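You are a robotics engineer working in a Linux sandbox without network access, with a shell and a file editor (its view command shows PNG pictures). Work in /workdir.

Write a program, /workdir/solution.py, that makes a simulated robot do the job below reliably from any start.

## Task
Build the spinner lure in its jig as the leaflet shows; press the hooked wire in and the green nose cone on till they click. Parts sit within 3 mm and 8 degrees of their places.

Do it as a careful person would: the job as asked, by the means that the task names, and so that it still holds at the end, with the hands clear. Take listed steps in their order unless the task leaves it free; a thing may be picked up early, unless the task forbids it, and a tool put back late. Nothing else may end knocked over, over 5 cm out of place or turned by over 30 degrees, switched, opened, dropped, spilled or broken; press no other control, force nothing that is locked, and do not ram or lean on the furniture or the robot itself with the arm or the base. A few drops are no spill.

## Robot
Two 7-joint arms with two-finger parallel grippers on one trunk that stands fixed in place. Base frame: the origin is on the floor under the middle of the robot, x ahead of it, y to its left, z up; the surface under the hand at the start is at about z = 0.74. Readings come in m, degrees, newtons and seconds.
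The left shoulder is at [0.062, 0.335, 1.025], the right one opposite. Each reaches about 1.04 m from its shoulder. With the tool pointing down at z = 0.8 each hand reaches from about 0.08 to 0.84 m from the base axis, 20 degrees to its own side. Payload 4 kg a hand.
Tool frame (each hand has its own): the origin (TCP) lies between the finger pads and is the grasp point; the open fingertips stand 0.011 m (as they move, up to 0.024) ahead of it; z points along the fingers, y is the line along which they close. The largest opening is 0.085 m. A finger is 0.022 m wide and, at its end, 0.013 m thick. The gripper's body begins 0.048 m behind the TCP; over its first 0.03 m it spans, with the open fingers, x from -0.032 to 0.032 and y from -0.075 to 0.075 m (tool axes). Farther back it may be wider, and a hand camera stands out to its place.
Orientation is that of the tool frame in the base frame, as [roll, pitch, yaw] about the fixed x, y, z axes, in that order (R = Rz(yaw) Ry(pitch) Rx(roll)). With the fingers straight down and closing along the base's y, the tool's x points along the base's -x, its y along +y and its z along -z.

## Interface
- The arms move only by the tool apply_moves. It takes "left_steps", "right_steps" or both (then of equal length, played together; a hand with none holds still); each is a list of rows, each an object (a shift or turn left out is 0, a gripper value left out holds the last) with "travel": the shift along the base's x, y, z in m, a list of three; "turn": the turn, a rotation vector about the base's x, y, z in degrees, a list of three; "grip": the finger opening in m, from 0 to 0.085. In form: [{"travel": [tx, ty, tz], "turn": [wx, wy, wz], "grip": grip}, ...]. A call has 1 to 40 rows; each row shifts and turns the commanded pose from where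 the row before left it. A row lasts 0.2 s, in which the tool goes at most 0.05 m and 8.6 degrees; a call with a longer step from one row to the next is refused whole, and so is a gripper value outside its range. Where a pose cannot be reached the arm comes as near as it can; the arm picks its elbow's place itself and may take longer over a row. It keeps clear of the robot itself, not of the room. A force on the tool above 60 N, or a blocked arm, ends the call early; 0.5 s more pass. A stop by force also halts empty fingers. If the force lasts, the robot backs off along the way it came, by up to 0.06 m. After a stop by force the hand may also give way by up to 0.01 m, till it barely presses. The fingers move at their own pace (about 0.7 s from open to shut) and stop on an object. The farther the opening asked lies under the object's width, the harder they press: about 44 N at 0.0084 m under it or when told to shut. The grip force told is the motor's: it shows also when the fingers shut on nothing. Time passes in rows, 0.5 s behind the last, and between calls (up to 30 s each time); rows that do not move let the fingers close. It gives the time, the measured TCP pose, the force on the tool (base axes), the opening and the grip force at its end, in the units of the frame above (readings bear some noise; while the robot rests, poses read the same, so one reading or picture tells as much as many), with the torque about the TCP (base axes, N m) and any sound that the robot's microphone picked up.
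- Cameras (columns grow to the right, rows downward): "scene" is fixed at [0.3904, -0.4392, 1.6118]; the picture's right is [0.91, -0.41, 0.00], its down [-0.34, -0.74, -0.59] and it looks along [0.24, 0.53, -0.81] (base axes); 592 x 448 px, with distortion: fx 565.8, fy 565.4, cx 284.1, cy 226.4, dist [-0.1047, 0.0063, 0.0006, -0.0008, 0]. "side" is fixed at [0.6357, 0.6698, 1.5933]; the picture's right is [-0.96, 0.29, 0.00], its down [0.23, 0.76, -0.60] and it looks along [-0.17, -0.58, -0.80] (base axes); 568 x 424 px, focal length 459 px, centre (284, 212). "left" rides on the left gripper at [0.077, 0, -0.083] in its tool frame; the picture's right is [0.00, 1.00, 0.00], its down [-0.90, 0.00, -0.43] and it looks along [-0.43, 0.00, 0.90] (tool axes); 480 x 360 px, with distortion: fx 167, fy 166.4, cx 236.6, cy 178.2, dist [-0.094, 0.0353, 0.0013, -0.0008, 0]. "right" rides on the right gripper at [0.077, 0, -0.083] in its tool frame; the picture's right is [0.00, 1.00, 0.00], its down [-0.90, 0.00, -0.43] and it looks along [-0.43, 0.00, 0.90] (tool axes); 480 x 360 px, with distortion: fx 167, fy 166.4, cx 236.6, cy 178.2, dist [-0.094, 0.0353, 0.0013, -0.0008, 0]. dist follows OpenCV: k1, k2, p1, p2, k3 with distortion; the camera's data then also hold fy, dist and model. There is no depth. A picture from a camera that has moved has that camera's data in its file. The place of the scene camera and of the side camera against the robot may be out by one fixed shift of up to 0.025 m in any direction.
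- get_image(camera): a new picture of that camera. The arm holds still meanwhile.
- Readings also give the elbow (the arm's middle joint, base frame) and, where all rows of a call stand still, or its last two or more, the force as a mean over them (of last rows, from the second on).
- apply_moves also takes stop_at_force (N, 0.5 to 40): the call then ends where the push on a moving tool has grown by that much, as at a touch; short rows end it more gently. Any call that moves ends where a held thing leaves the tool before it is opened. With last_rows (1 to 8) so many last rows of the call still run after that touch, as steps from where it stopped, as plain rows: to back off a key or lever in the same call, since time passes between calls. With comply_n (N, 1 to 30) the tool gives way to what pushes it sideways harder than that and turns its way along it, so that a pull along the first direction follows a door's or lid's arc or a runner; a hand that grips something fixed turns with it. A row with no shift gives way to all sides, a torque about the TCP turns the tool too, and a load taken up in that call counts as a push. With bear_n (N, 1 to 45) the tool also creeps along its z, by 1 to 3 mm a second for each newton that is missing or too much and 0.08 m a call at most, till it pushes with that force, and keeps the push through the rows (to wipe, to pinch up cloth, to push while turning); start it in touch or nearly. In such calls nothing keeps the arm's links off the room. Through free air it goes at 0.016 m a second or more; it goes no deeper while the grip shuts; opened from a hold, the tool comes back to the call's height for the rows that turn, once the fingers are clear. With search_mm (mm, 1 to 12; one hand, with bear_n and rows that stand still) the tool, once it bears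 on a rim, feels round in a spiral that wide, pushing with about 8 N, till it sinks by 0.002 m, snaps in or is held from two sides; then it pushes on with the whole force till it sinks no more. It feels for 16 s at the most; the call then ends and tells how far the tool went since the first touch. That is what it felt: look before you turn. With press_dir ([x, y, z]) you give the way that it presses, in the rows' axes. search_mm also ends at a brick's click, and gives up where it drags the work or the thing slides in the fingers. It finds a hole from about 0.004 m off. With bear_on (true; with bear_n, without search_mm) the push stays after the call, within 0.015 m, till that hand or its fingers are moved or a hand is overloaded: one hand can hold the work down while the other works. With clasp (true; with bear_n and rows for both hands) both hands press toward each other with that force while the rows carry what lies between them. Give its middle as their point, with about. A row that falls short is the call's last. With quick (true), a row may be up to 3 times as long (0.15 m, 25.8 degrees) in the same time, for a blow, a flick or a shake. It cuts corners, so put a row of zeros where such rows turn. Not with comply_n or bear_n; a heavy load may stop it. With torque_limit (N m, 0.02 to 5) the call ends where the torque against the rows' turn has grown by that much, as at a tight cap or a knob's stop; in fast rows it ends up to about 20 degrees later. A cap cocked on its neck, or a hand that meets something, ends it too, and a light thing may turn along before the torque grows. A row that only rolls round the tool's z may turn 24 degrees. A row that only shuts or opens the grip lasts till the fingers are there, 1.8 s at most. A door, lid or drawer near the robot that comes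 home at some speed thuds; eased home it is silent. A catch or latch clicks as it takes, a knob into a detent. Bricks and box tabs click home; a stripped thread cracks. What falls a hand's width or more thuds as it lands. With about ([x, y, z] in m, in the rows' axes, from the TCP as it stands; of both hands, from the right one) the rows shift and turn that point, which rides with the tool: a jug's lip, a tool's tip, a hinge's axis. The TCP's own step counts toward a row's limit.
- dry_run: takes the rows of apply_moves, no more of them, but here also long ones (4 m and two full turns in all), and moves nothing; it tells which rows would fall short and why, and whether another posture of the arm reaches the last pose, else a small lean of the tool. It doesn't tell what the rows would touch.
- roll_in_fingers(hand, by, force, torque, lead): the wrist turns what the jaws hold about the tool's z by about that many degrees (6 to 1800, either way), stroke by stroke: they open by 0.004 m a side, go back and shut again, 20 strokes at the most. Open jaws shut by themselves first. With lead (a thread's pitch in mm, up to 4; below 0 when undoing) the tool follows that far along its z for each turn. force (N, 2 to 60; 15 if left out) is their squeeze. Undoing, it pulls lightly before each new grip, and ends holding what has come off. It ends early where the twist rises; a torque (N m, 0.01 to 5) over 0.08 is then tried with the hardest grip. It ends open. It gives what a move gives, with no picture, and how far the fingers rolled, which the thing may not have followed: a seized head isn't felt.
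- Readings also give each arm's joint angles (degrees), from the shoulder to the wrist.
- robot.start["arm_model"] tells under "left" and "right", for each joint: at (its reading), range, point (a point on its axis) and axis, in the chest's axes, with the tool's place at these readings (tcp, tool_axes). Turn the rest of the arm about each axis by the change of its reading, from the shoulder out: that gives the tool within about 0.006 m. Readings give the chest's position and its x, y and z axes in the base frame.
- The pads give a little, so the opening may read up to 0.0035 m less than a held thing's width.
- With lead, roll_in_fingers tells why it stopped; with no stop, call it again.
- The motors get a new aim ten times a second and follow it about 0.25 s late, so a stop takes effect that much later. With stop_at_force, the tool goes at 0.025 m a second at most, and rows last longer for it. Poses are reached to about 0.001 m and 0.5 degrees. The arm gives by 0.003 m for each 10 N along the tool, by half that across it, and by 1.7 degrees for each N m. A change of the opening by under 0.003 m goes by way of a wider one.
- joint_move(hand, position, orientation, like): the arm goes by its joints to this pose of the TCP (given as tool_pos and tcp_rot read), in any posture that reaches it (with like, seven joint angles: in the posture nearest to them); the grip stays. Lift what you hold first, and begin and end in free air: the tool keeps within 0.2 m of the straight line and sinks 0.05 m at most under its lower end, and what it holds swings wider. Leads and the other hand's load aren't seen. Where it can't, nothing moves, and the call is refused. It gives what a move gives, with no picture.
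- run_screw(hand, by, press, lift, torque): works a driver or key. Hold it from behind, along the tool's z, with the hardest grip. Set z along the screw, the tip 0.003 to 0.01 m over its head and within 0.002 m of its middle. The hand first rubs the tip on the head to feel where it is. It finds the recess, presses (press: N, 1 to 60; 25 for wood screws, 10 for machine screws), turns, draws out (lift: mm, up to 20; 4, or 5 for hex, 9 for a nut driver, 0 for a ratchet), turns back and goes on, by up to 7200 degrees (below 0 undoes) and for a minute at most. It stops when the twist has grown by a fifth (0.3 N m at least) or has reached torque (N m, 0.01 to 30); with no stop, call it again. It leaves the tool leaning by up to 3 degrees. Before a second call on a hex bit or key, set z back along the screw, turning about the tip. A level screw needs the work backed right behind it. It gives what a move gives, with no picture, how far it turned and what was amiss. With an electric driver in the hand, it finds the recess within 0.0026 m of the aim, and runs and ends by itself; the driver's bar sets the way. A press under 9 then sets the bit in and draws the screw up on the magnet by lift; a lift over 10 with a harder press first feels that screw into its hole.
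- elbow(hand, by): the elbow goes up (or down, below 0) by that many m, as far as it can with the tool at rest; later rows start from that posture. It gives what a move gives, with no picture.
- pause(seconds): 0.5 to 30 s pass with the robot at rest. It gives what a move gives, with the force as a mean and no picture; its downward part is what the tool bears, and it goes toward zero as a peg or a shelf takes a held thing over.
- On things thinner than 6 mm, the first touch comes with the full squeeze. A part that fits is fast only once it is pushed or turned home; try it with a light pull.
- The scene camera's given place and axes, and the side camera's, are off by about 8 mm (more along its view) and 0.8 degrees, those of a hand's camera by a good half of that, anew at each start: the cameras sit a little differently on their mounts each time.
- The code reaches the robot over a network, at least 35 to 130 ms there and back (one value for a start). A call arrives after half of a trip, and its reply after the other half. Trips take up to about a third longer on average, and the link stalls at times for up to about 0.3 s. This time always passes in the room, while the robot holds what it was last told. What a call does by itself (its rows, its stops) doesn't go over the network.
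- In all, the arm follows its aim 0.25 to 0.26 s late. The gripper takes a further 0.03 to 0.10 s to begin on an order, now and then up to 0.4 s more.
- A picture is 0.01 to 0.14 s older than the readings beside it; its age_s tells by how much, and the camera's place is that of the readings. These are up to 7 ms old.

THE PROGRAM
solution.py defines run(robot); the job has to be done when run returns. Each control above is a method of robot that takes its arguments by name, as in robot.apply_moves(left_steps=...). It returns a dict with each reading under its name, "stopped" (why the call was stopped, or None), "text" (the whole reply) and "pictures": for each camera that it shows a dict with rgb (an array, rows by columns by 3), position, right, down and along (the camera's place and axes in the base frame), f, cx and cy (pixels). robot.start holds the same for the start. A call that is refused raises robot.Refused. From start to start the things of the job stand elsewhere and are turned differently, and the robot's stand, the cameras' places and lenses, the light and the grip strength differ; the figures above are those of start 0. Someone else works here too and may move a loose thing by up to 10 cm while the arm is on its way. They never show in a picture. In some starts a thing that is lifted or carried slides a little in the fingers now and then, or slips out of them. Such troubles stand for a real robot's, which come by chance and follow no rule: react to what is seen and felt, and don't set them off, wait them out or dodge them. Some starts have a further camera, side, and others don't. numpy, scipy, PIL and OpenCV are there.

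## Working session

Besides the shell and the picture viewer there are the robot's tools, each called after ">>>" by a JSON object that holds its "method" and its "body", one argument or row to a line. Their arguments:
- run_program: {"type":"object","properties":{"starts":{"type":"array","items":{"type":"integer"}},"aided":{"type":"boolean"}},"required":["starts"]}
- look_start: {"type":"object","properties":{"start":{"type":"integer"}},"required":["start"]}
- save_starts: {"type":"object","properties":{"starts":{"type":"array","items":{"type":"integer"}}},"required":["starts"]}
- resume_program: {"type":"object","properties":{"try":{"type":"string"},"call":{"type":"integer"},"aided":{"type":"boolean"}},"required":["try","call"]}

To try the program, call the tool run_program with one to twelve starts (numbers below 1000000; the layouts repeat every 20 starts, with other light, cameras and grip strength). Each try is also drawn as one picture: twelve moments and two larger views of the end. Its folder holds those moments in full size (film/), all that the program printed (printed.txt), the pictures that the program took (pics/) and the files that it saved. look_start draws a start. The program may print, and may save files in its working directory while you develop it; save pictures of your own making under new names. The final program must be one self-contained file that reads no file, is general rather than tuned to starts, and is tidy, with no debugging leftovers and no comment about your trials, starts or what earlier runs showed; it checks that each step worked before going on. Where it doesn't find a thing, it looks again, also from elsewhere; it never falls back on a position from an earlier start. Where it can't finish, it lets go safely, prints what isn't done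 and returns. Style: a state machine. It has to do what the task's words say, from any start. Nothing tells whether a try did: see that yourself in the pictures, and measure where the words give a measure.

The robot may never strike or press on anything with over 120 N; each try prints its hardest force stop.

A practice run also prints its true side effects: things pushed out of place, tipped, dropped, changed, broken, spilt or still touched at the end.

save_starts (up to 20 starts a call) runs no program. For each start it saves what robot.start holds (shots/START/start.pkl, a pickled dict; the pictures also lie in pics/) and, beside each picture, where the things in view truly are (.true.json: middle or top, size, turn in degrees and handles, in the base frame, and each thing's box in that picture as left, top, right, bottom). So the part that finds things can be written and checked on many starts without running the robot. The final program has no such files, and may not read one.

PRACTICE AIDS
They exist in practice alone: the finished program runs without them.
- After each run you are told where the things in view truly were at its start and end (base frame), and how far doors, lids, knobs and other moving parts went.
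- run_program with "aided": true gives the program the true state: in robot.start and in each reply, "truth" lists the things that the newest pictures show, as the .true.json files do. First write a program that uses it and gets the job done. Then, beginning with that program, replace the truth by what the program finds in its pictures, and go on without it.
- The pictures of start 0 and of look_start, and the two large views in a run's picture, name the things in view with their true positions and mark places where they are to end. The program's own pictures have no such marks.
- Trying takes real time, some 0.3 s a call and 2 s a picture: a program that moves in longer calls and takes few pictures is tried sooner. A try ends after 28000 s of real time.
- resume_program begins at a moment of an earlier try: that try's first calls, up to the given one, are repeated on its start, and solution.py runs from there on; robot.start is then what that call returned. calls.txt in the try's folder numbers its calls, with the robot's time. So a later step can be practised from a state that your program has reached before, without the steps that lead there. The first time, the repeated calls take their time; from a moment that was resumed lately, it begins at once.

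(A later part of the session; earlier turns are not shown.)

```bash
cd /workdir/dev; cat m_job.py
```

```text
# -------------------------------------------------------------------- the job

TABLE_Z = 0.74
WIRE_IN_JIG = Pose([0, BEND, 0.024], frame(UP, -EY))
HOVER, OPEN_FOR_WIRE = 0.015, 0.04
MOST_SETBACKS = 12


def seat_of(part):
    """A part's place on the finished lure, in the wire's frame."""
    below = PARTS[:PARTS.index(part)]
    return Pose([0, 0, COLLAR_HALF + 0.001 + 2 * sum(other.half for other in below) + part.half])


def about(heading, spread=25):
    return [heading, heading - spread, heading + spread]


class Builder:
    """The job as a state machine: each state is a method that returns the next, or None at the end."""

    def __init__(self, robot):
        self.room = Room(TABLE_Z)
        self.arms = self.left, self.right = Arm(robot, "left", self.room), Arm(robot, "right", self.room)
        self.left.other, self.right.other = self.right, self.left
        self.todo, self.places, self.tried, self.setbacks = [WIRE, *PARTS], {}, [], 0
        self.board = self.jig = self.wire = self.ground = self.blades = None
        self.cone_clicked = False
        self.views = {arm: [] for arm in self.arms}

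    @property
    def thing(self):
        return self.todo[0]

    def run(self):
        state = self.find_workplace
        while state is not None:
            try:
                state = state()
            except Trouble as trouble:
                print(f"Setback: {trouble}.")
                state = None if state in (self.give_up, self.finish) else self.again(self.recover)

    def again(self, state):
        """A state that repeats some work, as long as there have not been too many such."""
        self.setbacks += 1
        return state if self.setbacks <= MOST_SETBACKS else self.give_up

    # -- states that find things

    def find_workplace(self):
        """Look over the table from high up for the leaflets, the parts board and the jig."""
        self.room.put("low things", Pose([0.7, 0, TABLE_Z]), [1.1, 2.4, 0.14])
        self.room.put("tall things", Pose([0.9, 0, TABLE_Z]), [0.6, 2.4, 0.56])
        for arm in self.arms:
            if arm.open_view is None:
                self.views[arm].append(arm.look())
        for x, y, z in ((0.45, 0.3, 1.12), (0.38, 0.2, 1.05), (0.42, 0.45, 1.15)):
            for arm, side in zip(self.arms, (1, -1)):
                arm.go(Pose([x, side * y, z], leaning(-90 * side, 25)))
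                self.views[arm].append(arm.look())
            views = self.views[self.left] + self.views[self.right]
            board, jig, leaflets = find_board(views, TABLE_Z), find_jig(views, TABLE_Z), find_leaflets(views, TABLE_Z)
            if board and jig and leaflets:
                break
        else:
            raise Trouble("the board, the jig or the leaflet is not to be seen")
        self.board, self.room.boxes = board, {}
        self.note_jig(jig)
        self.room.put("parts", Pose([0.55, 0, TABLE_Z]), [0.8, 2.4, 0.08])
        for number, leaflet in enumerate(leaflets):
            self.room.screen(f"leaflet {number}", leaflet @ Pose(LEAFLET_LEAN @ (LEAFLET_SIZE * [0.5, 0, 0.5]), LEAFLET_LEAN),
                             LEAFLET_SIZE + 0.012)
        return self.calibrate_hands

    def calibrate_hands(self):
        """Find from the board's edges how each hand's camera sits."""
        middle = self.board.p
        self.park(self.left)
        for offset, heading, slants in ((-0.13, 135, (0, 12)), (-0.1, 85, (32, 22)), (-0.15, 45, (8, 0))):
            self.views[self.right] += self.right.look_at(middle + offset * EY, (0.23, 0.27), about(heading, 15), slants, (10,))
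        self.park(self.right)
        views = self.scan()
        self.views[self.left] += views
        for arm in (self.right, self.left):
            board, misfit = calibrate(arm, self.views[arm], self.board)
            if misfit > 0.6:
                raise Trouble(f"the {arm.side} camera does not show the board's edges plainly")
        self.note_board(board, views)
        return self.locate

    def locate(self):
        """Look closely at the next thing where it was last seen."""
        if self.thing not in self.places:
            return self.search
        guess, board = self.places[self.thing], self.board
        views = self.thing.inspect(self.left, guess, self.ground)
        if min(board_sides(views, board), default=1) < 0.3:
            self.survey()
            if norm(self.board.p - board.p) > 0.008:
                return self.again(self.locate)
        pose = self.thing.fit(views, guess, self.ground)
        if pose is None:
            return self.search
        self.places[self.thing] = pose
        return self.again(self.check) if self.near_wire(0.008) else self.pick

    def search(self):
        """Look for the next thing round its last place, then all over the table."""
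        thing, last = self.thing, self.places.pop(self.thing, None)
        if last is not None:
            self.note_places([view for heading in (-90, -20, 50) for view in self.left.look_at(
                [*last.p[:2], TABLE_Z], (0.24, 0.28), about(heading), (15, 5, 25), (15,))], [thing])
        if thing not in self.places:
            views = self.survey()
            if thing not in self.places:
                self.note_places(views + self.scan_wider(), [thing])
        if thing not in self.places:
            self.setbacks += 3
            raise Trouble(f"the {thing.name} is not to be seen")
        return self.again(self.locate)

    # -- states that take things

    def pick(self):
        """Take the next thing with the left hand, in a way that serves for fitting it."""
        thing, pose = self.thing, self.places[self.thing]
        plan = self.handing_plan if thing is WIRE else self.threading_plan
        grasp = self.choose(thing.grasps(self.room, pose, self.neighbours()), 5.5 + self.setbacks,
                            lambda grasp: plan(self.held_by(grasp), grasp.q)[0])
        if grasp is None:
            return self.set_aside
        self.take(grasp)
        return self.hand_over if thing is WIRE else self.thread

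    def set_aside(self):
        """Carry a thing that lies awkwardly to a free place on the board, and stand it up there."""
        grasps = self.thing.carrying_grasps(self.room, self.places[self.thing], self.neighbours())
        for grasp in grasps:
            grasp.cost += layings(self.thing, self.held_by(grasp), grasp.narrowest)[0][0]
        grasp = self.choose(grasps, 40)
        if grasp is None:
            raise Trouble(f"the fingers have no way to the {self.thing.name}")
        self.take(grasp)
        self.lay_down(self.left)
        return self.again(self.locate)

    def hand_over(self):
        """The right hand takes the wire by its tip, along its shaft."""
        left, right = self.arms
        _, offer, left_q, hold, right_q = self.handing_plan(left.held, left.q)
        if offer is None:
            raise Trouble("the hands cannot meet")
        left.go(left.tool_for(offer), left_q)
        right.grip(OPEN_FOR_WIRE)
        right.go((offer @ hold).moved(0.05 * offer.z), right_q)
        views = [left.look(), right.look()]
        right.shift(0.03 * frame(offer.z, UP)[:, 0])
        wire = self.refit_load(left, views + [right.look()])
        goal = wire @ hold
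        right.settle(goal.moved(0.04 * wire.z))
        try:
            if not right.creep(right.aim.moved(-0.04 * wire.z), 0.004):
                raise Trouble("the right hand met something on its way to the wire")
            right.settle(goal)
            right.take(WIRE, wire, 2 * WIRE_RADIUS, 2 * WIRE_RADIUS)
        except Trouble:
            right.release(OPEN_FOR_WIRE)
            right.shift(0.05 * wire.z)
            raise
        left.release(left.gap + 0.024)
        left.shift(-0.06 * left.pose.z)
        self.park(left, 0.0)
        return self.insert

    # -- states that build

    def insert(self):
        """Stand the wire in the jig's slot and press it in till it clicks."""
        left, right = self.arms
        depth = -WIRE_FOOT - WIRE_IN_JIG.p[2]
        for attempt in range(4):
            hover = (self.jig @ WIRE_IN_JIG).moved((depth + HOVER) * UP)
            if attempt == 0:
                right.go(right.tool_for(hover.moved(0.012 * UP)))
            right.settle(right.tool_for(hover))
            points = np.vstack([hover.out([[BEND, 0, -0.05], [0, 0, 0.04]]), self.jig.p])
            views = [view for side in (1, -1) for view in left.look_at(
                points, (0.16, 0.19), heading_of(hover.x) + side * np.array([40, 52, 28, 64]), (55, 45, 35))]
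            self.refit_load(right, [right.look(), *views])
            if not self.refit_jig(views):
                continue
            seated = self.jig @ WIRE_IN_JIG
            right.settle(right.tool_for(seated.moved((depth + 0.003) * UP)))
            right.sounds.clear()
            if not right.shift(-0.012 * UP, 0.001, stop_at_force=4):
                right.shift((seated.p[2] + 0.004 - right.load.p[2]) * UP, 0.002, stop_at_force=7)
            right.check_hold()
            if right.load.p[2] < seated.p[2] + 0.008 and self.press(right, 16):
                right.release(0.02)
                right.shift(0.06 * UP)
                self.note_wire(seated)
                return self.next_thing
            right.shift((hover.p[2] - right.load.p[2]) * UP, 0.005)
        raise Trouble("the wire does not click into the jig")

    def thread(self):
        """Bring the part over the wire's tip, and feel it onto the wire."""
        part, left = self.thing, self.left
        _, turned, q = self.threading_plan(left.held, left.q)
        if turned is None:
            raise Trouble(f"the {part.name} cannot be brought over the wire")

        def over_tip(height):
            return left.tool_for(self.wire @ Pose((WIRE_TIP + height + part.half) * UP, turned))

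        left.go(over_tip(2 * HOVER), q)
        for _ in range(4):
            left.settle(over_tip(HOVER))
            left.check_hold()
            views = self.watch(heading_of(left.pose.z) + 180) + [left.look()]
            if not self.refit_wire(views, seat_of(part).p[2] - part.half):
                self.park(self.right)
                return self.again(self.thread)
            if angle(self.refit_load(left, views).z, UP) > 15:
                left.rise()
                return self.again(self.thread)
            left.settle(over_tip(0.0025), 0.3 * MM)
            left.sounds.clear()
            left.feel_down()
            left.check_hold()
            *aside, height = self.wire.into(left.load.p)
            if norm(aside) < 0.0035 and height - part.half < WIRE_TIP - 0.0035:
                return self.press_cone if part is CONE else self.slide_down
            left.shift((over_tip(HOVER).p[2] - left.pose.p[2]) * UP, 0.005)
        raise Trouble(f"the {part.name} does not go onto the wire")

    def slide_down(self):
        """Lower the threaded part along the wire, and let it go."""
        left, seat = self.left, self.wire @ seat_of(self.thing)
        if left.load.p[2] > seat.p[2] + 0.005:
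            left.creep(left.aim.moved((seat.p[2] + 0.0015 - left.load.p[2]) * UP), 0.004, (4, 5, 7))
        self.let_go_at_wire()
        return self.check

    def press_cone(self):
        """Press the cone onto the wire's tip till it clicks."""
        self.cone_clicked = self.press(self.left, 18)
        self.let_go_at_wire()
        return self.check

    def tamp_cone(self):
        """Press on the cone's top with shut fingers."""
        left, top = self.left, self.wire.out(seat_of(self.thing).p + (self.thing.half + 0.006) * UP)
        left.rise()
        left.grip(0)
        left.go(Pose(top + (tip_reach(0) + 0.04) * UP, leaning(heading_of(self.wire.x), 0)))
        left.settle(left.aim.moved(-0.025 * UP))
        left.sounds.clear()
        left.shift(-0.014 * UP, 0.001, stop_at_force=4)
        self.cone_clicked = self.press(left, 25)
        left.shift(0.05 * UP)
        if not self.cone_clicked:
            raise Trouble("the cone does not click")
        return self.check

    def check(self):
        """See that the part sits in its place on the wire."""
        part = self.thing
        pose = self.seated(part, [self.right.look(), self.left.look()])
        if pose is None:
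            self.park(self.left, 0.0)
            views = self.watch(90) + [self.left.look()]
            self.refit_wire(views, seat_of(part).p[2] + part.half)
            pose = self.seated(part, views)
        if pose is None:
            self.park(self.right)
            return self.locate
        self.places[part] = pose
        if part is CONE and not self.cone_clicked:
            return self.tamp_cone
        return self.check_blades if part.keyed else self.next_thing

    def check_blades(self):
        """See from above that the propeller, which spins freely on the wire, lies along the slot."""
        self.note_wire(self.wire)
        self.left.rise()
        views = self.left.look_at((self.wire @ seat_of(PROPELLER)).p, (0.16, 0.19), ALL_ROUND, (14, 24), (22, 10))
        self.blades = self.seated(PROPELLER, views + [self.right.look()])
        if self.blades is None:
            raise Trouble("the propeller is not to be seen on the wire")
        return self.again(self.straighten) if abs(self.skew(self.blades)) > 4 + self.setbacks / 3 else self.next_thing

    def straighten(self):
        """Close the fingers loosely round one of the propeller's blades, which turns it toward the slot's line."""
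        left, skew = self.left, self.skew(self.blades)
        heading = heading_of(self.blades.x) - np.clip(skew + 1.5 * np.sign(skew), -30, 30)
        grasp = reachable(left, PROPELLER.guiding_grasps(Pose((self.wire @ seat_of(PROPELLER)).p, turn(UP, heading))), 12)
        if grasp is None:
            raise Trouble("the fingers have no way to the propeller's blades")
        left.grip(grasp.opening)
        left.go(grasp.above, grasp.q)
        if left.creep(grasp.pose, 0.005):
            left.settle(grasp.pose)
            left.grip(grasp.width)
            left.grip(grasp.opening)
        left.line(grasp.above, 0.015)
        return self.check_blades

    def next_thing(self):
        print(f"The {self.thing.name} is in place.")
        self.places.pop(self.todo.pop(0), None)
        self.tried, self.setbacks = [], 0
        self.left.rise()
        self.park(self.right)
        return self.locate if self.todo else self.finish

    # -- states that recover and end

    def recover(self):
        """Lay down what the hands hold, and take up the job again."""
        self.free_hands()
        if self.ground is None:
            return self.calibrate_hands if self.board else self.find_workplace
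        for arm in self.arms:
            self.park(arm)
        if not self.todo:
            return self.finish
        return self.check if self.near_wire(0.03) else self.locate

    def give_up(self):
        print("Not done: " + ", ".join(f"fitting the {thing.name}" for thing in self.todo) + ".")
        self.free_hands()

    def finish(self):
        print("The lure is built.")
        self.park(self.left)

    # -- what is known of the room

    def note_board(self, board, views):
        self.board, self.ground = board, Ground(board, self.jig, TABLE_Z)
        self.room.put("board", board.moved(-BOARD_SIZE[2] / 2 * UP), BOARD_SIZE + 0.001)
        self.room.put("holder", find_holder(views, board), HOLDER_SIZE + 0.002)
        self.note_places(views, self.todo)

    def note_jig(self, jig):
        self.jig = jig
        self.room.put("plate", jig.moved((PLATE_SIZE[2] / 2 - JIG_HEIGHT) * UP), PLATE_SIZE + 0.002)
        self.room.put("block", jig.moved(-JIG_HEIGHT / 2 * UP), [0.03, 0.06, JIG_HEIGHT])

    def note_wire(self, wire):
        self.wire = wire
        self.note_jig(wire @ WIRE_IN_JIG.inv())
        self.room.put("lure", wire.moved(0.035 * UP), [0.06, 0.028, 0.12])
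        self.room.put("tip", wire.moved((0.1 + 0.017 * self.cone_clicked) * UP), [0.02, 0.02, 0.03])

    def note_places(self, views, things):
        for thing in things:
            pose = thing.find(views, self.ground)
            if pose is not None:
                self.places[thing] = pose

    def neighbours(self):
        """Balls that cover the other loose things."""
        return np.vstack([np.zeros((0, 4))] + [balls_at(pose, thing.balls) for thing, pose in self.places.items()
                                               if thing is not self.thing])

    def seen_jig(self, views):
        """The jig's pose in new pictures, or None."""
        jig, seen = fit_jig(views, self.jig, 0.005)
        return jig if seen > 0.8 else find_jig(views, TABLE_Z)

    def refit_jig(self, views):
        """Measure the jig's place anew. Tells whether it was about where it had been."""
        before, jig = self.jig, self.seen_jig(views)
        if jig is None:
            raise Trouble("the jig is not to be seen")
        self.note_jig(jig)
        return norm(jig.p - before.p) < 0.012

    def refit_wire(self, views, bare):
        """Measure the place of the standing wire, which is bare above a height. Tells whether it has about stayed."""
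        before, jig = self.wire, self.seen_jig(views)
        wire, seen = fit_shaft(views, jig @ WIRE_IN_JIG if jig else before, bare + 0.002)
        if jig is None and seen < 0.5:
            raise Trouble("the wire in the jig is not to be seen")
        self.note_wire(wire)
        return norm(wire.p - before.p) < 0.012

    def refit_load(self, arm, views):
        """Measure anew how a hand holds its thing, where the pictures show it, and give the thing's pose."""
        arm.check_hold()
        arm.hold(arm.thing.fit_held(views, arm.load, arm.pose) or arm.load)
        return arm.load

    def seated(self, part, views):
        """The part's pose if the pictures show it in its place on the wire, else None."""
        seat = self.wire @ seat_of(part)
        pose = part.fit_seated(views, seat)
        return pose if pose and norm((pose.p - seat.p) * [1, 1, 0.5]) < 0.004 else None

    def near_wire(self, within):
        """Whether the next part was last seen on the standing wire, or near it."""
        pose = self.places.get(self.thing)
        return bool(self.wire and pose and pose.p[2] > self.wire.p[2] and norm((pose.p - self.wire.p)[:2]) < within)

    def skew(self, pose):
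        """By how many degrees a part on the wire is turned out of line with the slot."""
        return (heading_of(pose.x) - heading_of(self.wire.x) + 90) % 180 - 90

    # -- looking

    def scan(self):
        """Pictures of the board and of the table round it."""
        stops = ((0.13, -90, 17), (0, -90, 17), (-0.15, -90, 17), (-0.08, -25, 25), (0.08, 10, 0))
        return [view for offset, heading, slant in stops for view in self.left.look_at(
            self.board.p + offset * EY, (0.26, 0.3), about(heading, 12), (slant, slant / 2), (15,))]

    def survey(self):
        """Find the board and the loose things anew, and give the pictures."""
        views = self.scan()
        self.note_board(fit_board(views, find_board(views, TABLE_Z) or self.board), views)
        return views

    def scan_wider(self):
        """Pictures of the table round the jig and far from the board."""
        spots = [self.jig.p + shift for shift in ([0.12, 0.05, 0], [-0.12, 0.05, 0], [0, -0.12, 0])]
        spots += [self.board.p + [x, y, 0] for x in (-0.17, 0.2) for y in (-0.12, 0.15)]
        return [view for spot in spots for view in self.left.look_at(
            [*spot[:2], TABLE_Z], (0.26, 0.3), ALL_ROUND, (10, 25), (15,))]

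    def watch(self, heading):
        """Up to two pictures of the wire's tip by the right hand, from either side of a heading."""
        points = self.wire.out([[0, 0, WIRE_TIP], [0, 0, WIRE_TIP + 0.045], [0, 0, -0.04]])
        views = []
        for turns in ([38, 26, 50, 14, 0, -20, -40, -60, 70], [-76, -64, -52, -40, 64, 52, 40]):
            views += self.right.look_at(points, (0.17, 0.2), heading + np.array(turns), (60, 50, 40), (12, 22))
            heading = heading_of(views[0].camera.z) if views else heading + 38
        return views

    # -- plans

    def choose(self, grasps, limit, onward=lambda grasp: 0.0):
        """The best grasp that the left hand reaches, or None. Those like one that was tried count less."""
        for grasp, tried in itertools.product(grasps, self.tried):
            grasp.cost += 2 * (norm(grasp.pose.p - tried.p) < 0.012 and norm(turn_between(grasp.pose.R, tried.R)) < 25)
        return reachable(self.left, grasps, limit, onward)

    def held_by(self, grasp):
        """How the hand would hold the next thing."""
        return self.thing.gripped(grasp.pose.inv() @ self.places[self.thing], grasp.narrowest)

    def handing_plan(self, held, near):
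        """How to hand over a wire that is held like this: cost, wire pose, left posture, right hold and posture."""
        best = (np.inf, None, None, None, None)
        for heading, slant in itertools.product(about(-90), (45, 35, 55)):
            offer = Pose(self.jig.p + [0, 0.09, 0.085], frame(bearing(heading, slant), UP) @ frame(UP, -held.R[2]).T)
            left, right = self.left.imagined(self.left.q, 0.012), self.right.imagined(self.right.q, OPEN_FOR_WIRE)
            left.q, cost = left.posture(offer @ held.inv(), near=near)
            if left.q is None or cost > best[0]:
                continue
            right.other = left
            for way in (1, -1):
                hold = Pose([0, 0, WIRE_TIP - 0.008], frame(-UP, way * EX))
                q, more = right.posture((offer @ hold).moved(0.05 * offer.z), 0.005)
                near = None if q is None else right.kin.refined(q, offer @ hold)
                if near is not None and right.clearance(near, reaching=True) > -0.008 and cost + more < best[0]:
                    best = (cost + more, offer, left.q, hold, q)
        return best

    def threading_plan(self, held, near):
        """How to thread a part that is held like this: cost, the part's axes on the wire, and the posture."""
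        part, best = self.thing, (np.inf, None, None)
        lean = heading_of(self.wire.x) + heading_of(held.R[2])
        for yaw in (0, 180) if part.keyed else [heading - lean for heading in about(-90)]:
            turned = turn(UP, yaw)
            tool = self.wire @ Pose([0, 0, WIRE_TIP + 2 * HOVER + part.half], turned) @ held.inv()
            q, cost = self.left.posture(tool, 0.004, near, part.width)
            cost += (angle(level(lean + yaw), -EY) / 40) ** 2
            if cost < best[0]:
                best = (cost, turned, q)
        return best

    # -- moves

    def park(self, arm, beyond=0.25):
        """Take a hand out of the other's way, to its own side of the workplace."""
        side, y = (1, self.board.p[1]) if arm is self.left else (-1, self.jig.p[1])
        for x, z in ((0.38, 1.0), (0.33, 1.08), (0.45, 1.12)):
            pose = Pose([x, y + side * beyond, z], leaning(-70 * side, 20))
            q, _ = arm.posture(pose, 0.02, arm.q)
            if q is not None:
                return arm.go(pose, q)

    def grip(self, grasp):
        """Come down on the next thing with the left hand, and shut the fingers on it."""
        thing, arm, pose = self.thing, self.left, self.places[self.thing]
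        arm.grip(grasp.opening)
        arm.go(grasp.above, grasp.q)
        seen = thing.fit_held([arm.look()], pose)
        if seen is None or norm((seen.p - pose.p) * [1, 1, 0.4]) > 0.005:
            raise Trouble(f"the {thing.name} no longer lies where it was seen")
        self.tried.append(grasp.pose)
        if arm.creep(grasp.pose.moved(0.008 * UP), 0.005):
            arm.settle(grasp.pose.moved(0.008 * UP))
            if not arm.creep(arm.aim.moved(-0.008 * UP), 0.002) or arm.force[2] > 1.8:
                arm.shift(0.0007 * UP)
        if norm(arm.pose.p - grasp.pose.p) > 0.003:
            raise Trouble(f"the fingers met something over the {thing.name}")
        arm.take(thing, pose, grasp.narrowest, grasp.width)

    def take(self, grasp):
        """Grip the next thing and lift it."""
        self.grip(grasp)
        self.left.shift(0.05 * UP)
        self.left.check_hold()

    def press(self, arm, most):
        """Press down in small steps till there is a click, and take the push off again. Tells whether there was."""
        for _ in range(24):
            if "snap" in arm.sounds or arm.force[2] > most:
                break
            arm.shift(-0.001 * UP)
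        arm.shift((arm.pose.p[2] - arm.aim.p[2]) * UP)
        return "snap" in arm.sounds

    def let_go_at_wire(self):
        """Open the left hand and draw it back from the wire."""
        arm = self.left
        back = -level(heading_of(arm.pose.z))
        self.places[arm.thing] = arm.load
        arm.release(arm.gap + 0.016)
        arm.shift(0.03 * back + 0.012 * UP, 0.01)
        arm.shift(0.035 * back + 0.03 * UP)

    def free_hands(self):
        for arm in self.arms:
            if arm.thing is not None:
                self.places[arm.thing] = arm.load
            if arm.thing is not None and not arm.has_hold():
                arm.release(arm.width + 0.012)
            arm.rise()
        for arm in self.arms:
            if arm.thing is not None:
                self.lay_down(arm)

    def lay_down(self, arm):
        """Put the held thing on a free place of the board, as near as may be to how it should lie."""
        thing, others, lift = arm.thing, self.neighbours(), 0.045 * UP
        spots = self.board.out(level_grid((-0.06, -0.11), (0.061, 0.071), 0, 0.02).reshape(-1, 3))
        room = norm(spots[:, None] - np.vstack([others[:, :3], self.room.boxes["holder"][0].p])).min(1)
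        if arm is self.right:
            self.park(self.left)
        options = []
        for (cost, tool), i, heading in itertools.product(layings(thing, arm.held, arm.gap)[:3],
                                                          np.argsort(-room)[:24:4], ALL_ROUND):
            low = Pose(spots[i], turn(UP, heading)) @ tool
            if hand_room(low, [arm.gap + LET_GO], others) > 0.003:
                options.append((3 * cost + 100 * max(0.07 - room[i], 0), low.moved(lift)))

        def gets_down(q, pose):
            q = arm.kin.refined(q, pose.moved(-lift))
            return q is not None and arm.imagined(q, arm.gap).clearance(q, reaching=True) > 0.002

        if not arm.go_cheapest(options, 0.002, gets_down):
            raise Trouble(f"there is no way to lay the {thing.name} down")
        if arm.creep(arm.aim.moved(0.008 * UP - lift), 0.005):
            arm.shift(-0.0085 * UP, 0.001, stop_at_force=2.5)
        self.places[thing] = arm.load
        arm.release(arm.gap + LET_GO)
        arm.shift(-0.015 * arm.pose.z, 0.005)
        arm.rise()


def run(robot):
    Builder(robot).run()
```

```bash
cd /workdir/dev; cat e_wire.py; cat off.py; cat xjob.py
```

```text
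# ------------------------------------------------------------ the hooked wire
# Its frame has the origin in the collar, z toward the tip and x toward the hook's point.

WIRE_RADIUS, COLLAR_RADIUS, COLLAR_HALF = 0.0015, 0.006, 0.007
WIRE_TIP, WIRE_FOOT, BEND = 0.1145, -0.0605, 0.013


def wire_sketch():
    """Points along the wire's middle with their tangents, the shaft's first."""
    knee = WIRE_FOOT + WIRE_RADIUS + BEND
    shaft = np.r_[np.arange(knee + 0.004, -0.01, 0.004), np.arange(0.012, WIRE_TIP - 0.001, 0.004)]
    leg = np.arange(knee + 0.004, -0.013, 0.004)
    bend = np.radians(np.arange(0, 181, 15))
    points = np.vstack([np.outer(shaft, UP), np.outer(leg, UP) + 2 * BEND * EX,
                        np.column_stack([BEND - BEND * np.cos(bend), 0 * bend, knee - BEND * np.sin(bend)])])
    tangents = np.vstack([np.tile(UP, (len(shaft) + len(leg), 1)),
                          np.column_stack([np.sin(bend), 0 * bend, -np.cos(bend)])])
    return points, tangents, len(shaft)


WIRE_POINTS, WIRE_TANGENTS, SHAFT_POINTS = wire_sketch()
WIRE_BALLS = np.vstack([np.column_stack([WIRE_POINTS, np.full(len(WIRE_POINTS), 0.002)]),
                        [[0, 0, z, COLLAR_RADIUS + 0.001] for z in (-0.004, 0.004)],
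                        [[0, 0, WIRE_TIP - 0.001, 0.002], [2 * BEND, 0, -0.012, 0.002]]])


def shifted(image, dx, dy):
    return cv2.warpAffine(image, np.array([[1, 0, dx], [0, 1, dy]], float), image.shape[1::-1],
                          borderMode=cv2.BORDER_REPLICATE)


def stands_out(core, one_side, other_side):
    """How much a thing differs, in the same way, from what lies on both sides of it."""
    return np.sqrt(np.clip(np.sum((core - one_side) * (core - other_side), -1), 0, None)) / (core.mean(-1) + 25)


def line_field(rgb):
    """For each pixel, how plainly a thin line runs there, as a vector at twice the angle of its normal."""
    smooth, field = blur(rgb, 0.6), 0
    for direction in range(0, 180, 30):
        dx, dy, _ = level(direction)
        lines = np.maximum(*(stands_out(smooth, shifted(smooth, width * dx, width * dy),
                                        shifted(smooth, -width * dx, -width * dy)) for width in (2.0, 3.4)))
        field = field + lines[..., None] * level(2 * direction)[:2].astype(np.float32)
    field = blur(field, 0.6)
    field *= (norm(field) / (norm(field) ** 2 + 0.1 ** 2))[..., None]
    return 0.5 * field + 0.8 * blur(field, 1.8)


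def doubled(tangents):
    x, y = tangents[..., 0], tangents[..., 1]
    return np.stack([y * y - x * x, -2 * x * y], -1) / np.maximum(x * x + y * y, 1e-18)[..., None]


def along_field(view, maker, points, tangents, places, axes):
    """How well a map of directions agrees with each point of a model's lines, at many poses."""
    pixels = view.project(placed(points, places, axes))
    steps = view.project(placed(points + 1e-4 * tangents, places, axes)) - pixels
    return np.sum(sample(view.map(maker), pixels) * doubled(steps), -1)


def overall(sections):
    """A mean of some sections' scores that is high only where all of them are."""
    return np.exp(np.log(np.maximum(sections, -0.1) + 0.15).mean(1)) - 0.15


def distinctness(score, pose, slide):
    """How much better a thing fits at a pose than slid to either side. A mere straight edge fits all along."""
    scores = score(pose.out(np.outer([0, -1, -0.5, 0.5, 1], slide)), np.tile(pose.R, (5, 1, 1)))
    return scores[0] - scores[1:].mean()


def darkness(rgb):
    """Where the picture is a dark grey, against what lies round about."""
    bright = blur(rgb.max(-1), 0.8)
    ground = blur(cv2.morphologyEx(bright, cv2.MORPH_CLOSE, np.ones((21, 21))), 2)
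    return np.clip((0.85 - (bright + 5) / (ground + 5)) / 0.35, 0, 1)


def wire_score(views, pose, hook=True):
    """A measure, for poses near the given one, of how well the pictures show the wire there, or its shaft alone."""
    count = len(WIRE_POINTS) if hook else SHAFT_POINTS
    points, tangents = WIRE_POINTS[:count:2], WIRE_TANGENTS[:count:2]
    collar = np.outer([-0.004, 0, 0.004], UP)
    kinds = np.r_[np.digitize(points[:, 2], [0, 0.06]) + 3 * (points[:, 0] > 0.001) + (points[:, 0] > 0.025), 5, 5, 5]
    sections = kinds[:, None] == np.unique(kinds)
    seen = [view.sees(pose.out(np.vstack([points, collar]))) * min(view.scale(pose.p) / 800, 1.5) for view in views]
    weights = np.sum(seen, 0) @ sections + 2

    def score(places, axes):
        total = np.zeros((len(places), len(weights)))
        for view, weight in zip(views, seen):
            if weight.any():
                total += np.hstack([along_field(view, line_field, points, tangents, places, axes),
                                    sample(view.map(darkness), view.project(placed(collar, places, axes)))]) * weight @ sections
        return overall((total + 0.3) / weights)

    return score


def match_wire(view, pose, reach):
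    sideways = unit(np.cross(UP, pose.into(view.camera.p)))
    points = np.vstack([WIRE_POINTS, np.zeros((2, 3))])
    tangents = np.vstack([WIRE_TANGENTS, UP, sideways])
    radii = np.r_[np.full(len(WIRE_POINTS), WIRE_RADIUS), COLLAR_RADIUS, COLLAR_HALF]
    weights = np.r_[np.ones(len(WIRE_POINTS)), 3, 6]
    keep = view.sees(pose.out(points), 4)
    spots, tangents = pose.out(points[keep]), tangents[keep] @ pose.R.T
    pixels, normals = outline_normals(view, spots, tangents, tangents)
    half = (radii[keep] * view.scale(spots))[:, None, None]
    steps = np.arange(-reach - 0.5, reach + 0.51, 0.5)
    way = normals[:, None]

    def band(offset):
        middle = pixels[:, None] + (steps[:, None] + offset) * way
        return np.mean([sample(view.rgb, middle + k * way[..., ::-1] * [0.8, -0.8]) for k in (-1, 1)], 0)

    inner = np.maximum(0.4 * half, half - 1.1)
    core, sides = (band(-inner) + band(inner)) / 2, (band(-half - 1.1), band(half + 1.1))
    darker = 2 * core.max(-1) < (sides[0] + sides[1]).max(-1)
    offsets, strength = peaks(steps, stands_out(core, *sides) * np.where(darker | (radii[keep] == WIRE_RADIUS)[:, None], 1, 0.4))
    return points[keep], pixels + offsets[:, None] * normals, normals, weights[keep] * np.clip(strength / 0.1 - 0.7, 0, 1)


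def fit_wire(views, pose, shift, turns, hook=True, pivot=0.0):
    """The wire's pose near a guess, and how well the pictures bear it out. It turns about a pivot on its shaft."""
    spread = np.r_[shift * np.ones(3), np.radians(turns)]
    score, guess, collar = wire_score(views, pose, hook), pose @ Pose(pivot * UP), Pose(-pivot * UP)

    def held_back(places, axes):
        steps = np.hstack([guess.into(places), Rotation.from_matrix(guess.R.T @ axes).as_rotvec()])
        return score(places + axes @ collar.p, axes) - 0.008 * np.sum((steps / spread) ** 2, 1)

    def match(view, pose, reach):
        points, marks, normals, weights = match_wire(view, pose @ collar, reach)
        return collar.out(points), marks, normals, weights * (hook | (points[:, 0] < 0.001))

    found = fit(views, guess, match, (2.5, 1.5, 1.5), spread, climb(held_back, guess, spread)[1])[0] @ collar
    score = wire_score(views, found, hook)
    return found, distinctness(score, found, 0.04 * UP if hook else 0.02 * unit(EX + EY))


def find_wire(views, ground):
    """Look for the wire where it lies: a dark collar with a thin shaft and a hook on it."""
    grid = ground.grid(0.010)
    dark = mosaic(views, darkness, grid)
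    blobs = blur(dark, 2) - blur(dark, 5)
    results = []
    for row, column in summits(blobs, 9, 8):
        collar = grid[row, column]
        tries = [(collar + rise * UP, frame(level(heading) + slope * UP, level(heading + side)))
                 for heading in range(0, 360, 3) for side in (90, -90)
                 for rise in (-0.004, 0.005) for slope in (-0.12, 0, 0.12)]
        places, axes = (np.array(a) for a in zip(*tries))
        near = [view for view in views if view.sees(collar[None])[0]]
        scores = np.concatenate([wire_score(near, Pose(collar, axes[i]))(places[i:i + 60], axes[i:i + 60])
                                 for i in range(0, len(places), 60)])
        pose = Pose(places[scores.argmax()], axes[scores.argmax()])
        results.append((distinctness(wire_score(near, pose), pose, 0.04 * UP), pose))
    results.sort(key=lambda result: -result[0])
    return max((fit_wire(views, pose, 0.004, (3, 3, 12)) for _, pose in results[:3]), key=lambda result: result[1], default=(None, 0))


def shaft_offset(view, wire, lowest):
    """Where a picture shows the standing wire's bare shaft: a level direction, the offset along it, and a weight."""
    points = wire.out(np.outer(np.arange(max(lowest, WIRE_TIP - 0.04), WIRE_TIP - 0.0015, 0.001), UP))
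    sideways = unit(np.cross(wire.z, view.camera.p - points[0]))
    points = points[view.sees(points, 4)]
    if len(points) < 3 or angle(view.camera.p - points[0], wire.z) < 20:
        return sideways, 0.0, 0.0
    steps = np.arange(-6, 6.01, 0.25) * MM
    beside = WIRE_RADIUS + 1.3 / view.scale(points[0])

    def band(offset):
        return sample(view.rgb, view.project(points[:, None] + (steps[:, None] + offset) * sideways))

    sides = band(-beside), band(beside)
    plain = np.minimum(np.mean([stands_out(band(k * MM), *sides) for k in (-0.8, 0, 0.8)], 0), 0.3).mean(0)
    offsets, strength = peaks(steps, (ndimage.gaussian_filter1d(plain, 1.5) * np.exp(-(steps / 0.008) ** 2))[None])
    return sideways, offsets[0], float(np.clip(strength[0] / 0.04 - 0.5, 0, 1))


def fit_shaft(views, wire, lowest):
    """The standing wire, shifted to where the pictures show its shaft above a height in its frame."""
    ways, offsets, weights = (np.array(a) for a in zip(*(shaft_offset(view, wire, lowest) for view in views)))
    weighted = ways.T * weights
    return wire.moved(np.linalg.solve(weighted @ ways + 0.05 * np.eye(3), weighted @ offsets)), weights.sum()


import pickle,glob,os,sys,time; sys.path.insert(0,"/workdir/dev")
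from mont import mont
import mont as M
for f in sorted(glob.glob('/workdir/dev/[a-w]_*.py'))+['/workdir/dev/xdev.py']: exec(compile(open(f).read(),f,'exec'))
class FakeArm:
    def __init__(s,side): s.side=side; s.lens=LENS; s.other=s; s.oth=None; s.room=Room(.74)
    def shape(s): return s.oth
def read_pose(r,o): return Pose(r[o+'_tool_pos'],Rotation.from_euler('xyz',r[o+'_tcp_rot'],degrees=True).as_matrix())
def views(d,idx=None,arms=None):
    d=glob.glob('/workdir/runs/'+d+'*')[0]
    arms=arms or {s:FakeArm(s) for s in ('left','right')}; out=[]
    fs=sorted(glob.glob(d+'/p[0-9]*.pkl'))
    for i,f in enumerate(fs):
        if idx is not None and i not in idx: continue
        p=pickle.load(open(f,'rb')); a=arms.get(p['cam'])
        if a is not None:
            r=p['read']; a.pose=Pose(r[a.side+'_tool_pos'],Rotation.from_euler('xyz',r[a.side+'_tcp_rot'],degrees=True).as_matrix()); a.gap=r[a.side+'_finger_gap']
            o='left' if a.side=='right' else 'right'; hb=hand_balls(r[o+'_finger_gap']); mi,ha=finger_boxes(r[o+'_finger_gap']); a.oth=(balls_at(read_pose(r,o),hb[4:]),[(read_pose(r,o)@Pose(m),ha+.0012) for m in mi])
        v=View(p,a); v.tag=p['tag']; v.truth=p['truth']; v.cam=p['cam']; v.read=p['read']; v.i=i; v.age=p.get('age_s'); out.append(v)
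    return out
def crop(v,P,half,out=300,gain=None,pts=(),img=None):
    "half in metres round P"
    uv=v.project(np.array(P,float)); hp=half*v.focal[0]/max(v.camera.into(np.array(P,float))[2],0.02)
    s=out/(2*hp); A=np.array([[s,0,out/2-s*uv[0]],[0,s,out/2-s*uv[1]]])
    im=cv2.warpAffine(v.rgb if img is None else img,A,(out,out),flags=cv2.INTER_CUBIC)
    if gain is None: gain=150/max(np.percentile(v.rgb.max(-1),70),30)
    im=np.ascontiguousarray(np.clip(im*gain,0,255).astype(np.uint8))
    if im.ndim==2: im=np.dstack([im]*3).copy()
    for k,Q in enumerate(pts):
        Q=np.atleast_2d(Q); q=v.project(Q) if Q.shape[1]==3 else Q
        for a in q*s+A[:,2]:
            if np.all(np.abs(a)<1e4): cv2.circle(im,(int(a[0]*16),int(a[1]*16)),12,[(255,0,255),(0,255,255),(0,255,0),(255,255,0)][k%4],-1,cv2.LINE_AA,4)
    return im
def data(d):
    "views of a run, with lenses calibrated on the board (cached)"
    V=views(d); p=glob.glob('/workdir/runs/'+d+'*')[0]+'/lens.pkl'
    if os.path.exists(p): C=pickle.load(open(p,'rb'))
    else:
        C={}; t=V[-1].truth['lure parts board']
        for s in ('left','right'):
            W=[v for v in V if v.cam==s and v.tag in('start','rcal','survey')]
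            top,mad=calibrate(W[0].arm,W,Pose([*t['centre'][:2],.749],turn(UP,t['yaw']+90)))
            C[s]=(W[0].arm.lens.p,W[0].arm.lens.R); print(d,s,'mad %.3f'%mad)
        pickle.dump(C,open(p,'wb'))
    for v in V:
        if v.arm:
            v.arm.lens=Pose(*C[v.cam])
            if 'lure leaflet' in V[-1].truth and not v.arm.room.screens: leaflet_box(v.arm.room,'leaflet',truth_leaflet(V[-1].truth))
    return V
RUNS=[os.path.basename(d) for d in sorted(glob.glob('/workdir/runs/007*'))]
import json
def shot(n):
    s=pickle.load(open('/workdir/shots/%d/start.pkl'%n,'rb')); T={}
    for f in glob.glob('/workdir/shots/%d/pics/*.true.json'%n):
        for t in json.load(open(f))['things']: T[t['name']]=t
    class Rb: start=s
    room=Room(.74); L,R=Arm(Rb,'left',room),Arm(Rb,'right',room); L.other,R.other=R,L
    L.view,R.view=View(s['pictures']['left'],L),View(s['pictures']['right'],R)
    return s,T,room,L,R
exec(open('/workdir/dev/xjob.py').read())
def job(d):
    "views of a Builder run with its lenses and room"
    V=views(d); dd=glob.glob('/workdir/runs/'+d+'*')[0]; S=pickle.load(open(sorted(glob.glob(dd+'/s0*.pkl'))[-1],'rb'))
    for v in V:
        v.arm.lens=unpk(S['arms'][v.cam=='right'])['lens']; v.arm.room.boxes,v.arm.room.screens=unpk(S['room'])
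    return V
def snap(d,c): return pickle.load(open(glob.glob('/workdir/runs/'+d+'*')[0]+'/s%04d.pkl'%c,'rb'))
class FakeRobot:
    class Refused(Exception): pass
    def __init__(s,start): s.start=start; s.r=dict(start); s.r['stopped']=None; s.moves=[]
    def joint_move(s,hand,position,like,orientation):
        print('   jm',hand,np.round(position,3),np.round(like)); s.r=dict(s.r); s.r[hand+'_tool_pos']=position; s.r[hand+'_tcp_rot']=orientation; s.r[hand+'_joint angles']=like; return s.r
    def apply_moves(s,**k): print('   rows',k); return s.r
    def get_image(s,camera): return s.start
def builder(d,c,read=None):
    "a Builder at snapshot c of a run, with the arms at the readings given"
    dd=glob.glob('/workdir/runs/'+d+'*')[0]; s=pickle.load(open(dd+'/start.pkl','rb')); S=snap(d,c)
    if read is None and 'read' in S: read=S['read']
    b=Builder(FakeRobot({**s,**(read or {})})); b.__dict__.update(unpk(S['b'])); b.room.boxes,b.room.screens=unpk(S['room'])
    for a,A in zip(b.arms,S['arms']):
        a.__dict__.update(unpk(A)); g=a.gap; a.gap=WIDEST; a.open_view=View(s['pictures'][a.side],a); a.gap=g
    return b,S['truth']
TRUTHNAME={WIRE:'hooked wire',**dict(zip(PARTS,NAMES))}
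THINGS=[WIRE,*PARTS]
def terr(spy,thing,P):
    T=spy.truth; n=TRUTHNAME[thing]
    if P is None: return 'None'
    if n not in T: return str(np.round(P.p*1000))+' tilt %.0f'%angle(P.z,UP)
    if thing is WIRE: return wire_error(P,T[n])
    if n=='lure propeller': return prop_error(P,T)
    e=part_error(P,T,n)
    if n=='nose cone': e+=' yaw %.0f'%((heading_of(P.x)-T[n]['yaw']+90)%180-90)
    return e
def pk(o):
    if isinstance(o,Pose): return ('Pose',o.p,o.R)
    if any(o is t for t in THINGS): return ('Thing',[o is t for t in THINGS].index(True))
    if isinstance(o,dict): return ('dict',[(pk(k),pk(v)) for k,v in o.items()])
    if isinstance(o,(list,tuple)): return ('list',[pk(v) for v in o])
    if isinstance(o,set): return ('set',[pk(v) for v in o])
    if isinstance(o,Ground): return ('Ground',dict(o.__dict__))
    return ('raw',o)
def unpk(o):
    k=o[0]
    if k=='Pose': return Pose(o[1],o[2])
    if k=='Thing': return THINGS[o[1]]
    if k=='dict': return {unpk(a):unpk(b) for a,b in o[1]}
    if k=='list': return [unpk(v) for v in o[1]]
    if k=='set': return {unpk(v) for v in o[1]}
    if k=='Ground': g=Ground.__new__(Ground); g.__dict__.update(o[1]); return g
    return o[1]
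SKIP=('find_workplace','room','arms','left','right','views')
def snapshot(b,name,spy):
    S={'state':name,'b':pk({k:v for k,v in b.__dict__.items() if k not in SKIP}),'room':pk([b.room.boxes,b.room.screens]),
       'arms':[pk({k:getattr(a,k) for k in('thing','held','width','lens','aim','dropped')}) for a in b.arms],'truth':spy.truth,
       'read':{a:v for a,v in spy.last.items() if a not in('pictures','arm_model','text','truth')},'n':spy.n}
    pickle.dump(S,open('s%04d.pkl'%spy.calls,'wb'))
STATES=['find_workplace','calibrate_hands','locate','search','pick','set_aside','hand_over','insert','thread','slide_down','press_cone','tamp_cone','straighten','check','next_thing','recover','give_up','finish','check_blades']
def instrument(spy):
    T=spy.truth
    def wrap(cls,name,after=None,before=None):
        if not hasattr(cls,name): return
        f=getattr(cls,name)
        def g(self,*a,**k):
            if before: before(self,*a,**k)
            r=f(self,*a,**k)
            if after: after(self,r,*a,**k)
            return r
        g.__name__=name; setattr(cls,name,g)
    def wrapstate(name):
        if not hasattr(Builder,name): return
        f=getattr(Builder,name)
        def g(self):
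            spy.tag=name+':'+(self.thing.name if self.todo else ''); snapshot(self,name,spy)
            log('%s c%d p%d t%.0f cpu%.0f'%(spy.tag,spy.calls,spy.n,spy.last['time'],_time.process_time()))
            try: return f(self)
            except Trouble as e: log('  !!',e); raise
        g.__name__=name; setattr(Builder,name,g)
    for s in STATES: wrapstate(s)
    def fw(b,r):
        if 'lure jig' in T: log('  board',flat_error(b.board,truth_board(T)),'jig',flat_error(b.jig,truth_jig(T)),'leaflets',[np.round(p.p,2) for p,_ in b.room.screens.values()])
    wrap(Builder,'find_workplace',fw)
    def ch(b,r):
        if 'lure jig' in T: log('  board',flat_error(b.board,truth_board(T)),'holder',np.round(truth_board(T).into(b.room.boxes['holder'][0].p),3),[len(v) for v in b.views.values()])
    wrap(Builder,'calibrate_hands',ch)
    wrap(Builder,'note_places',lambda b,r,views,things:log('  places(%d)'%len(views),' | '.join(t.name[:4]+' '+terr(spy,t,b.places.get(t)) for t in things)))
    wrap(Builder,'locate',lambda b,r:log('  at',terr(spy,b.thing,b.places.get(b.thing)),r.__name__))
    def tk(b,g):
        P=b.places[b.thing]; log('  grasp cost %.1f open %.0f/%.0f head %.0f tilt %.0f'%(g.cost,g.opening*1000,g.width*1000,heading_of(g.pose.x),angle(g.pose.z,-UP)),np.round(g.pose.into(P.p)*1000,1))
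    wrap(Builder,'grip',None,tk)
    wrap(Builder,'refit_load',lambda b,r,arm,views:log('  load(%d)'%len(views),terr(spy,arm.thing,r),'moved',np.round((arm.held.p-spy.held.p)*1000,1),np.round(turn_between(spy.held.R,arm.held.R)),'gap %.1f'%(arm.gap*1000)),lambda b,arm,views:setattr(spy,'held',arm.held))
    wrap(Builder,'refit_jig',lambda b,r,views:'lure jig' in T and log('  jig(%d)'%len(views),flat_error(b.jig,truth_jig(T))))
    wrap(Builder,'refit_wire',lambda b,r,views,bare:log('  shaft',len(views),terr(spy,WIRE,b.wire)))
    def ln(a,r,pose,step=.03,**k):
        if r or a.reply.get('heard'): log('   ',a.side[0],'stop' if r else '',a.reply.get('heard') or '','short %.1f'%(1000*norm(pose.p-a.pose.p)),'F',a.force,'load',None if a.thing is None else np.round(a.load.p*1000,1),(a.reply['stopped'] or '')[8:90] if 'force on the tool changed' not in (a.reply['stopped'] or '') else '')
    wrap(Arm,'line',ln)
    wrap(Arm,'look_at',lambda a,r,*x,**k:r or log('    no view',a.side,np.round(np.atleast_2d(x[0])[0],3),np.round(list(x[2])[:3])))
    wrap(Arm,'feel_down',lambda a,r:log('    felt',np.round(a.load.p*1000,1),a.force,a.robot.felt))
    wrap(Builder,'lay_down',lambda b,r,arm:log('  laid',terr(spy,spy.laid,b.places[spy.laid]),'lean %.0f'%angle(b.places[spy.laid].z,UP)),lambda b,arm:setattr(spy,'laid',arm.thing))
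    wrap(Arm,'grip',lambda a,r,o:o==0 and log('  gap %.1f'%(a.gap*1000),a.force))
    for c in (Wire,Part,Propeller): wrap(c,'fit_held',lambda t,r,*x:r is None and log('    unseen',t.name))
    wrap(Builder,'press',lambda b,r,arm,most:log('  pressed',r,np.round(arm.load.p*1000,1),arm.reply[arm.side+'_grasp_force']))
    wrap(Builder,'seated',lambda b,r,part,views:log('  seated',terr(spy,part,r),r and part.keyed and 'skew %.1f true %s'%(b.skew(r),T.get(TRUTHNAME[part],{}).get('yaw')),r and np.round((b.wire@seat_of(part)).into(r.p)*1000,1)))
    def nt(b):
        n=TRUTHNAME[b.thing]
        if n in T: log('  TRUE',T[n]['centre'],T[n]['yaw'],T[n]['tilt'],'jig',T['lure jig']['centre'][:2],T['lure jig']['yaw'])
    wrap(Builder,'next_thing',None,nt)
RESUME=None
def run(robot):
    import traceback
    if RESUME:
        d='/workdir/runs/%s/'%RESUME[0]; S=pickle.load(open(d+'s%04d.pkl'%RESUME[1],'rb')); s=pickle.load(open(d+'start.pkl','rb'))
        r=robot.pause(seconds=.5); st=dict(s); st.update(r); st['truth']=list(S['truth'].values()); robot.start=st
    pickle.dump({k:v for k,v in robot.start.items() if k!='truth'},open('start.pkl','wb'))
    spy=Spy(robot); instrument(spy); b=Builder(spy)
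    if RESUME:
        spy.calls=RESUME[1]+1; b.__dict__.update(unpk(S['b'])); b.room.boxes,b.room.screens=unpk(S['room'])
        for a,A in zip(b.arms,S['arms']):
            a.__dict__.update(unpk(A)); g=a.gap; a.gap=WIDEST; a.open_view=View(s['pictures'][a.side],a); a.gap=g
        b.find_workplace=getattr(b,RESUME[2] if len(RESUME)>2 else S['state'])
    try: b.run()
    except Exception: log(traceback.format_exc()); raise
    log('END t%.0f calls %d pics %d'%(spy.last['time'],spy.calls,spy.n),{k:(v[0],round(v[1])) for k,v in spy.wall.items()})
```

```bash
cd /workdir/dev; cat /tmp/t1.py; ls /tmp/*.py; ls /workdir/runs | tail -30; cat odd.sh
```

```text
exec(open('/workdir/dev/off.py').read())
import itertools
D=[];LO=[]
for d in sorted(glob.glob('/workdir/runs/02[014]_*')):
    r=os.path.basename(d); V=job(r); g=[]
    for v in V:
        if not v.tag.startswith('thread') or 'prop' in v.tag: g=[]; continue
        g.append(v)
        if v.cam=='left':
            part=next(p for p in PARTS if p.name==v.tag[7:]); t=v.truth[TRUTHNAME[part]]
            D.append((r,v.i,part,g,Pose(truth_part(v.truth,TRUTHNAME[part])),v.tool,min(t['tilt'],180-t['tilt']))); g=[]
    for tag,g in itertools.groupby(V,key=lambda v:v.tag):
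        g=list(g)[:3]
        if tag.startswith('locate') and 'prop' not in tag and 'wire' not in tag:
            part=next(p for p in PARTS if p.name==tag[7:]); t=g[-1].truth[TRUTHNAME[part]]; c=truth_part(g[-1].truth,TRUTHNAME[part])
            if all(v.sees(c[None],8)[0] and norm(v.camera.p-c)<.21 for v in g[:2]) and c[2]<.78:
                P,s=fit_round(g,part,Pose(c),.004); a=angle(P.z,UP); tt=min(t['tilt'],180-t['tilt']) if part.reversible else t['tilt']
                if abs(min(a,180-a if part.reversible else a)-tt)>8: print('lying',r,g[0].i,part.name,round(a),t['tilt'],round(s,2))
                LO.append(1)
print(len(D),len(LO))
for KK in ((1.0,.15),(0.5,.1),(2,.15)):
    E=[]
    for r,i,part,g,G,tool,tilt in D:
        P=Part.fit_held(part,g,G,tool); e=None if P is None else round(angle(P.z,UP))
        if e is None or e>0 or tilt>6: E.append('%s/%d %s %s/%d'%(r[-2:],i,part.name[:3],e,tilt)+(' h%.0f'%(heading_of(P.z)-heading_of(tool.z)) if e else ''))
    print(KK,' | '.join(E))
/tmp/a.py
/tmp/ed.py
/tmp/eye.py
/tmp/t.py
/tmp/t1.py
/tmp/t2.py
/tmp/t3.py
/tmp/t4.py
/tmp/t5.py
016_start24
017_start20
017_start21
017_start22
017_start23
017_start24
017_start26
018_start22
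019_start22
020_start20
020_start44
020_start45
020_start47
020_start48
020_start49
021_start51
021_start52
021_start54
021_start55
021_start58
021_start65
021_start68
022_start20
023_start65
024_start51
024_start70
024_start73
024_start76
024_start77
024_start79
# prints the unusual lines of logs
for d in "$@"; do echo "== $d"; awk '/^[a-z]/{st=$0; shown=0; if($0~/^(search|set_aside|straighten|tamp|give_up|END|Trace)/){print; shown=1}; next} /!!| stop |no view|unseen|REFUSED|None$|Error/{if(!shown){print st; shown=1}; print}' $d/log.txt | sed 's/ cpu[0-9]*//; s/{.*//' | cut -c1-${W:-130}; done
```

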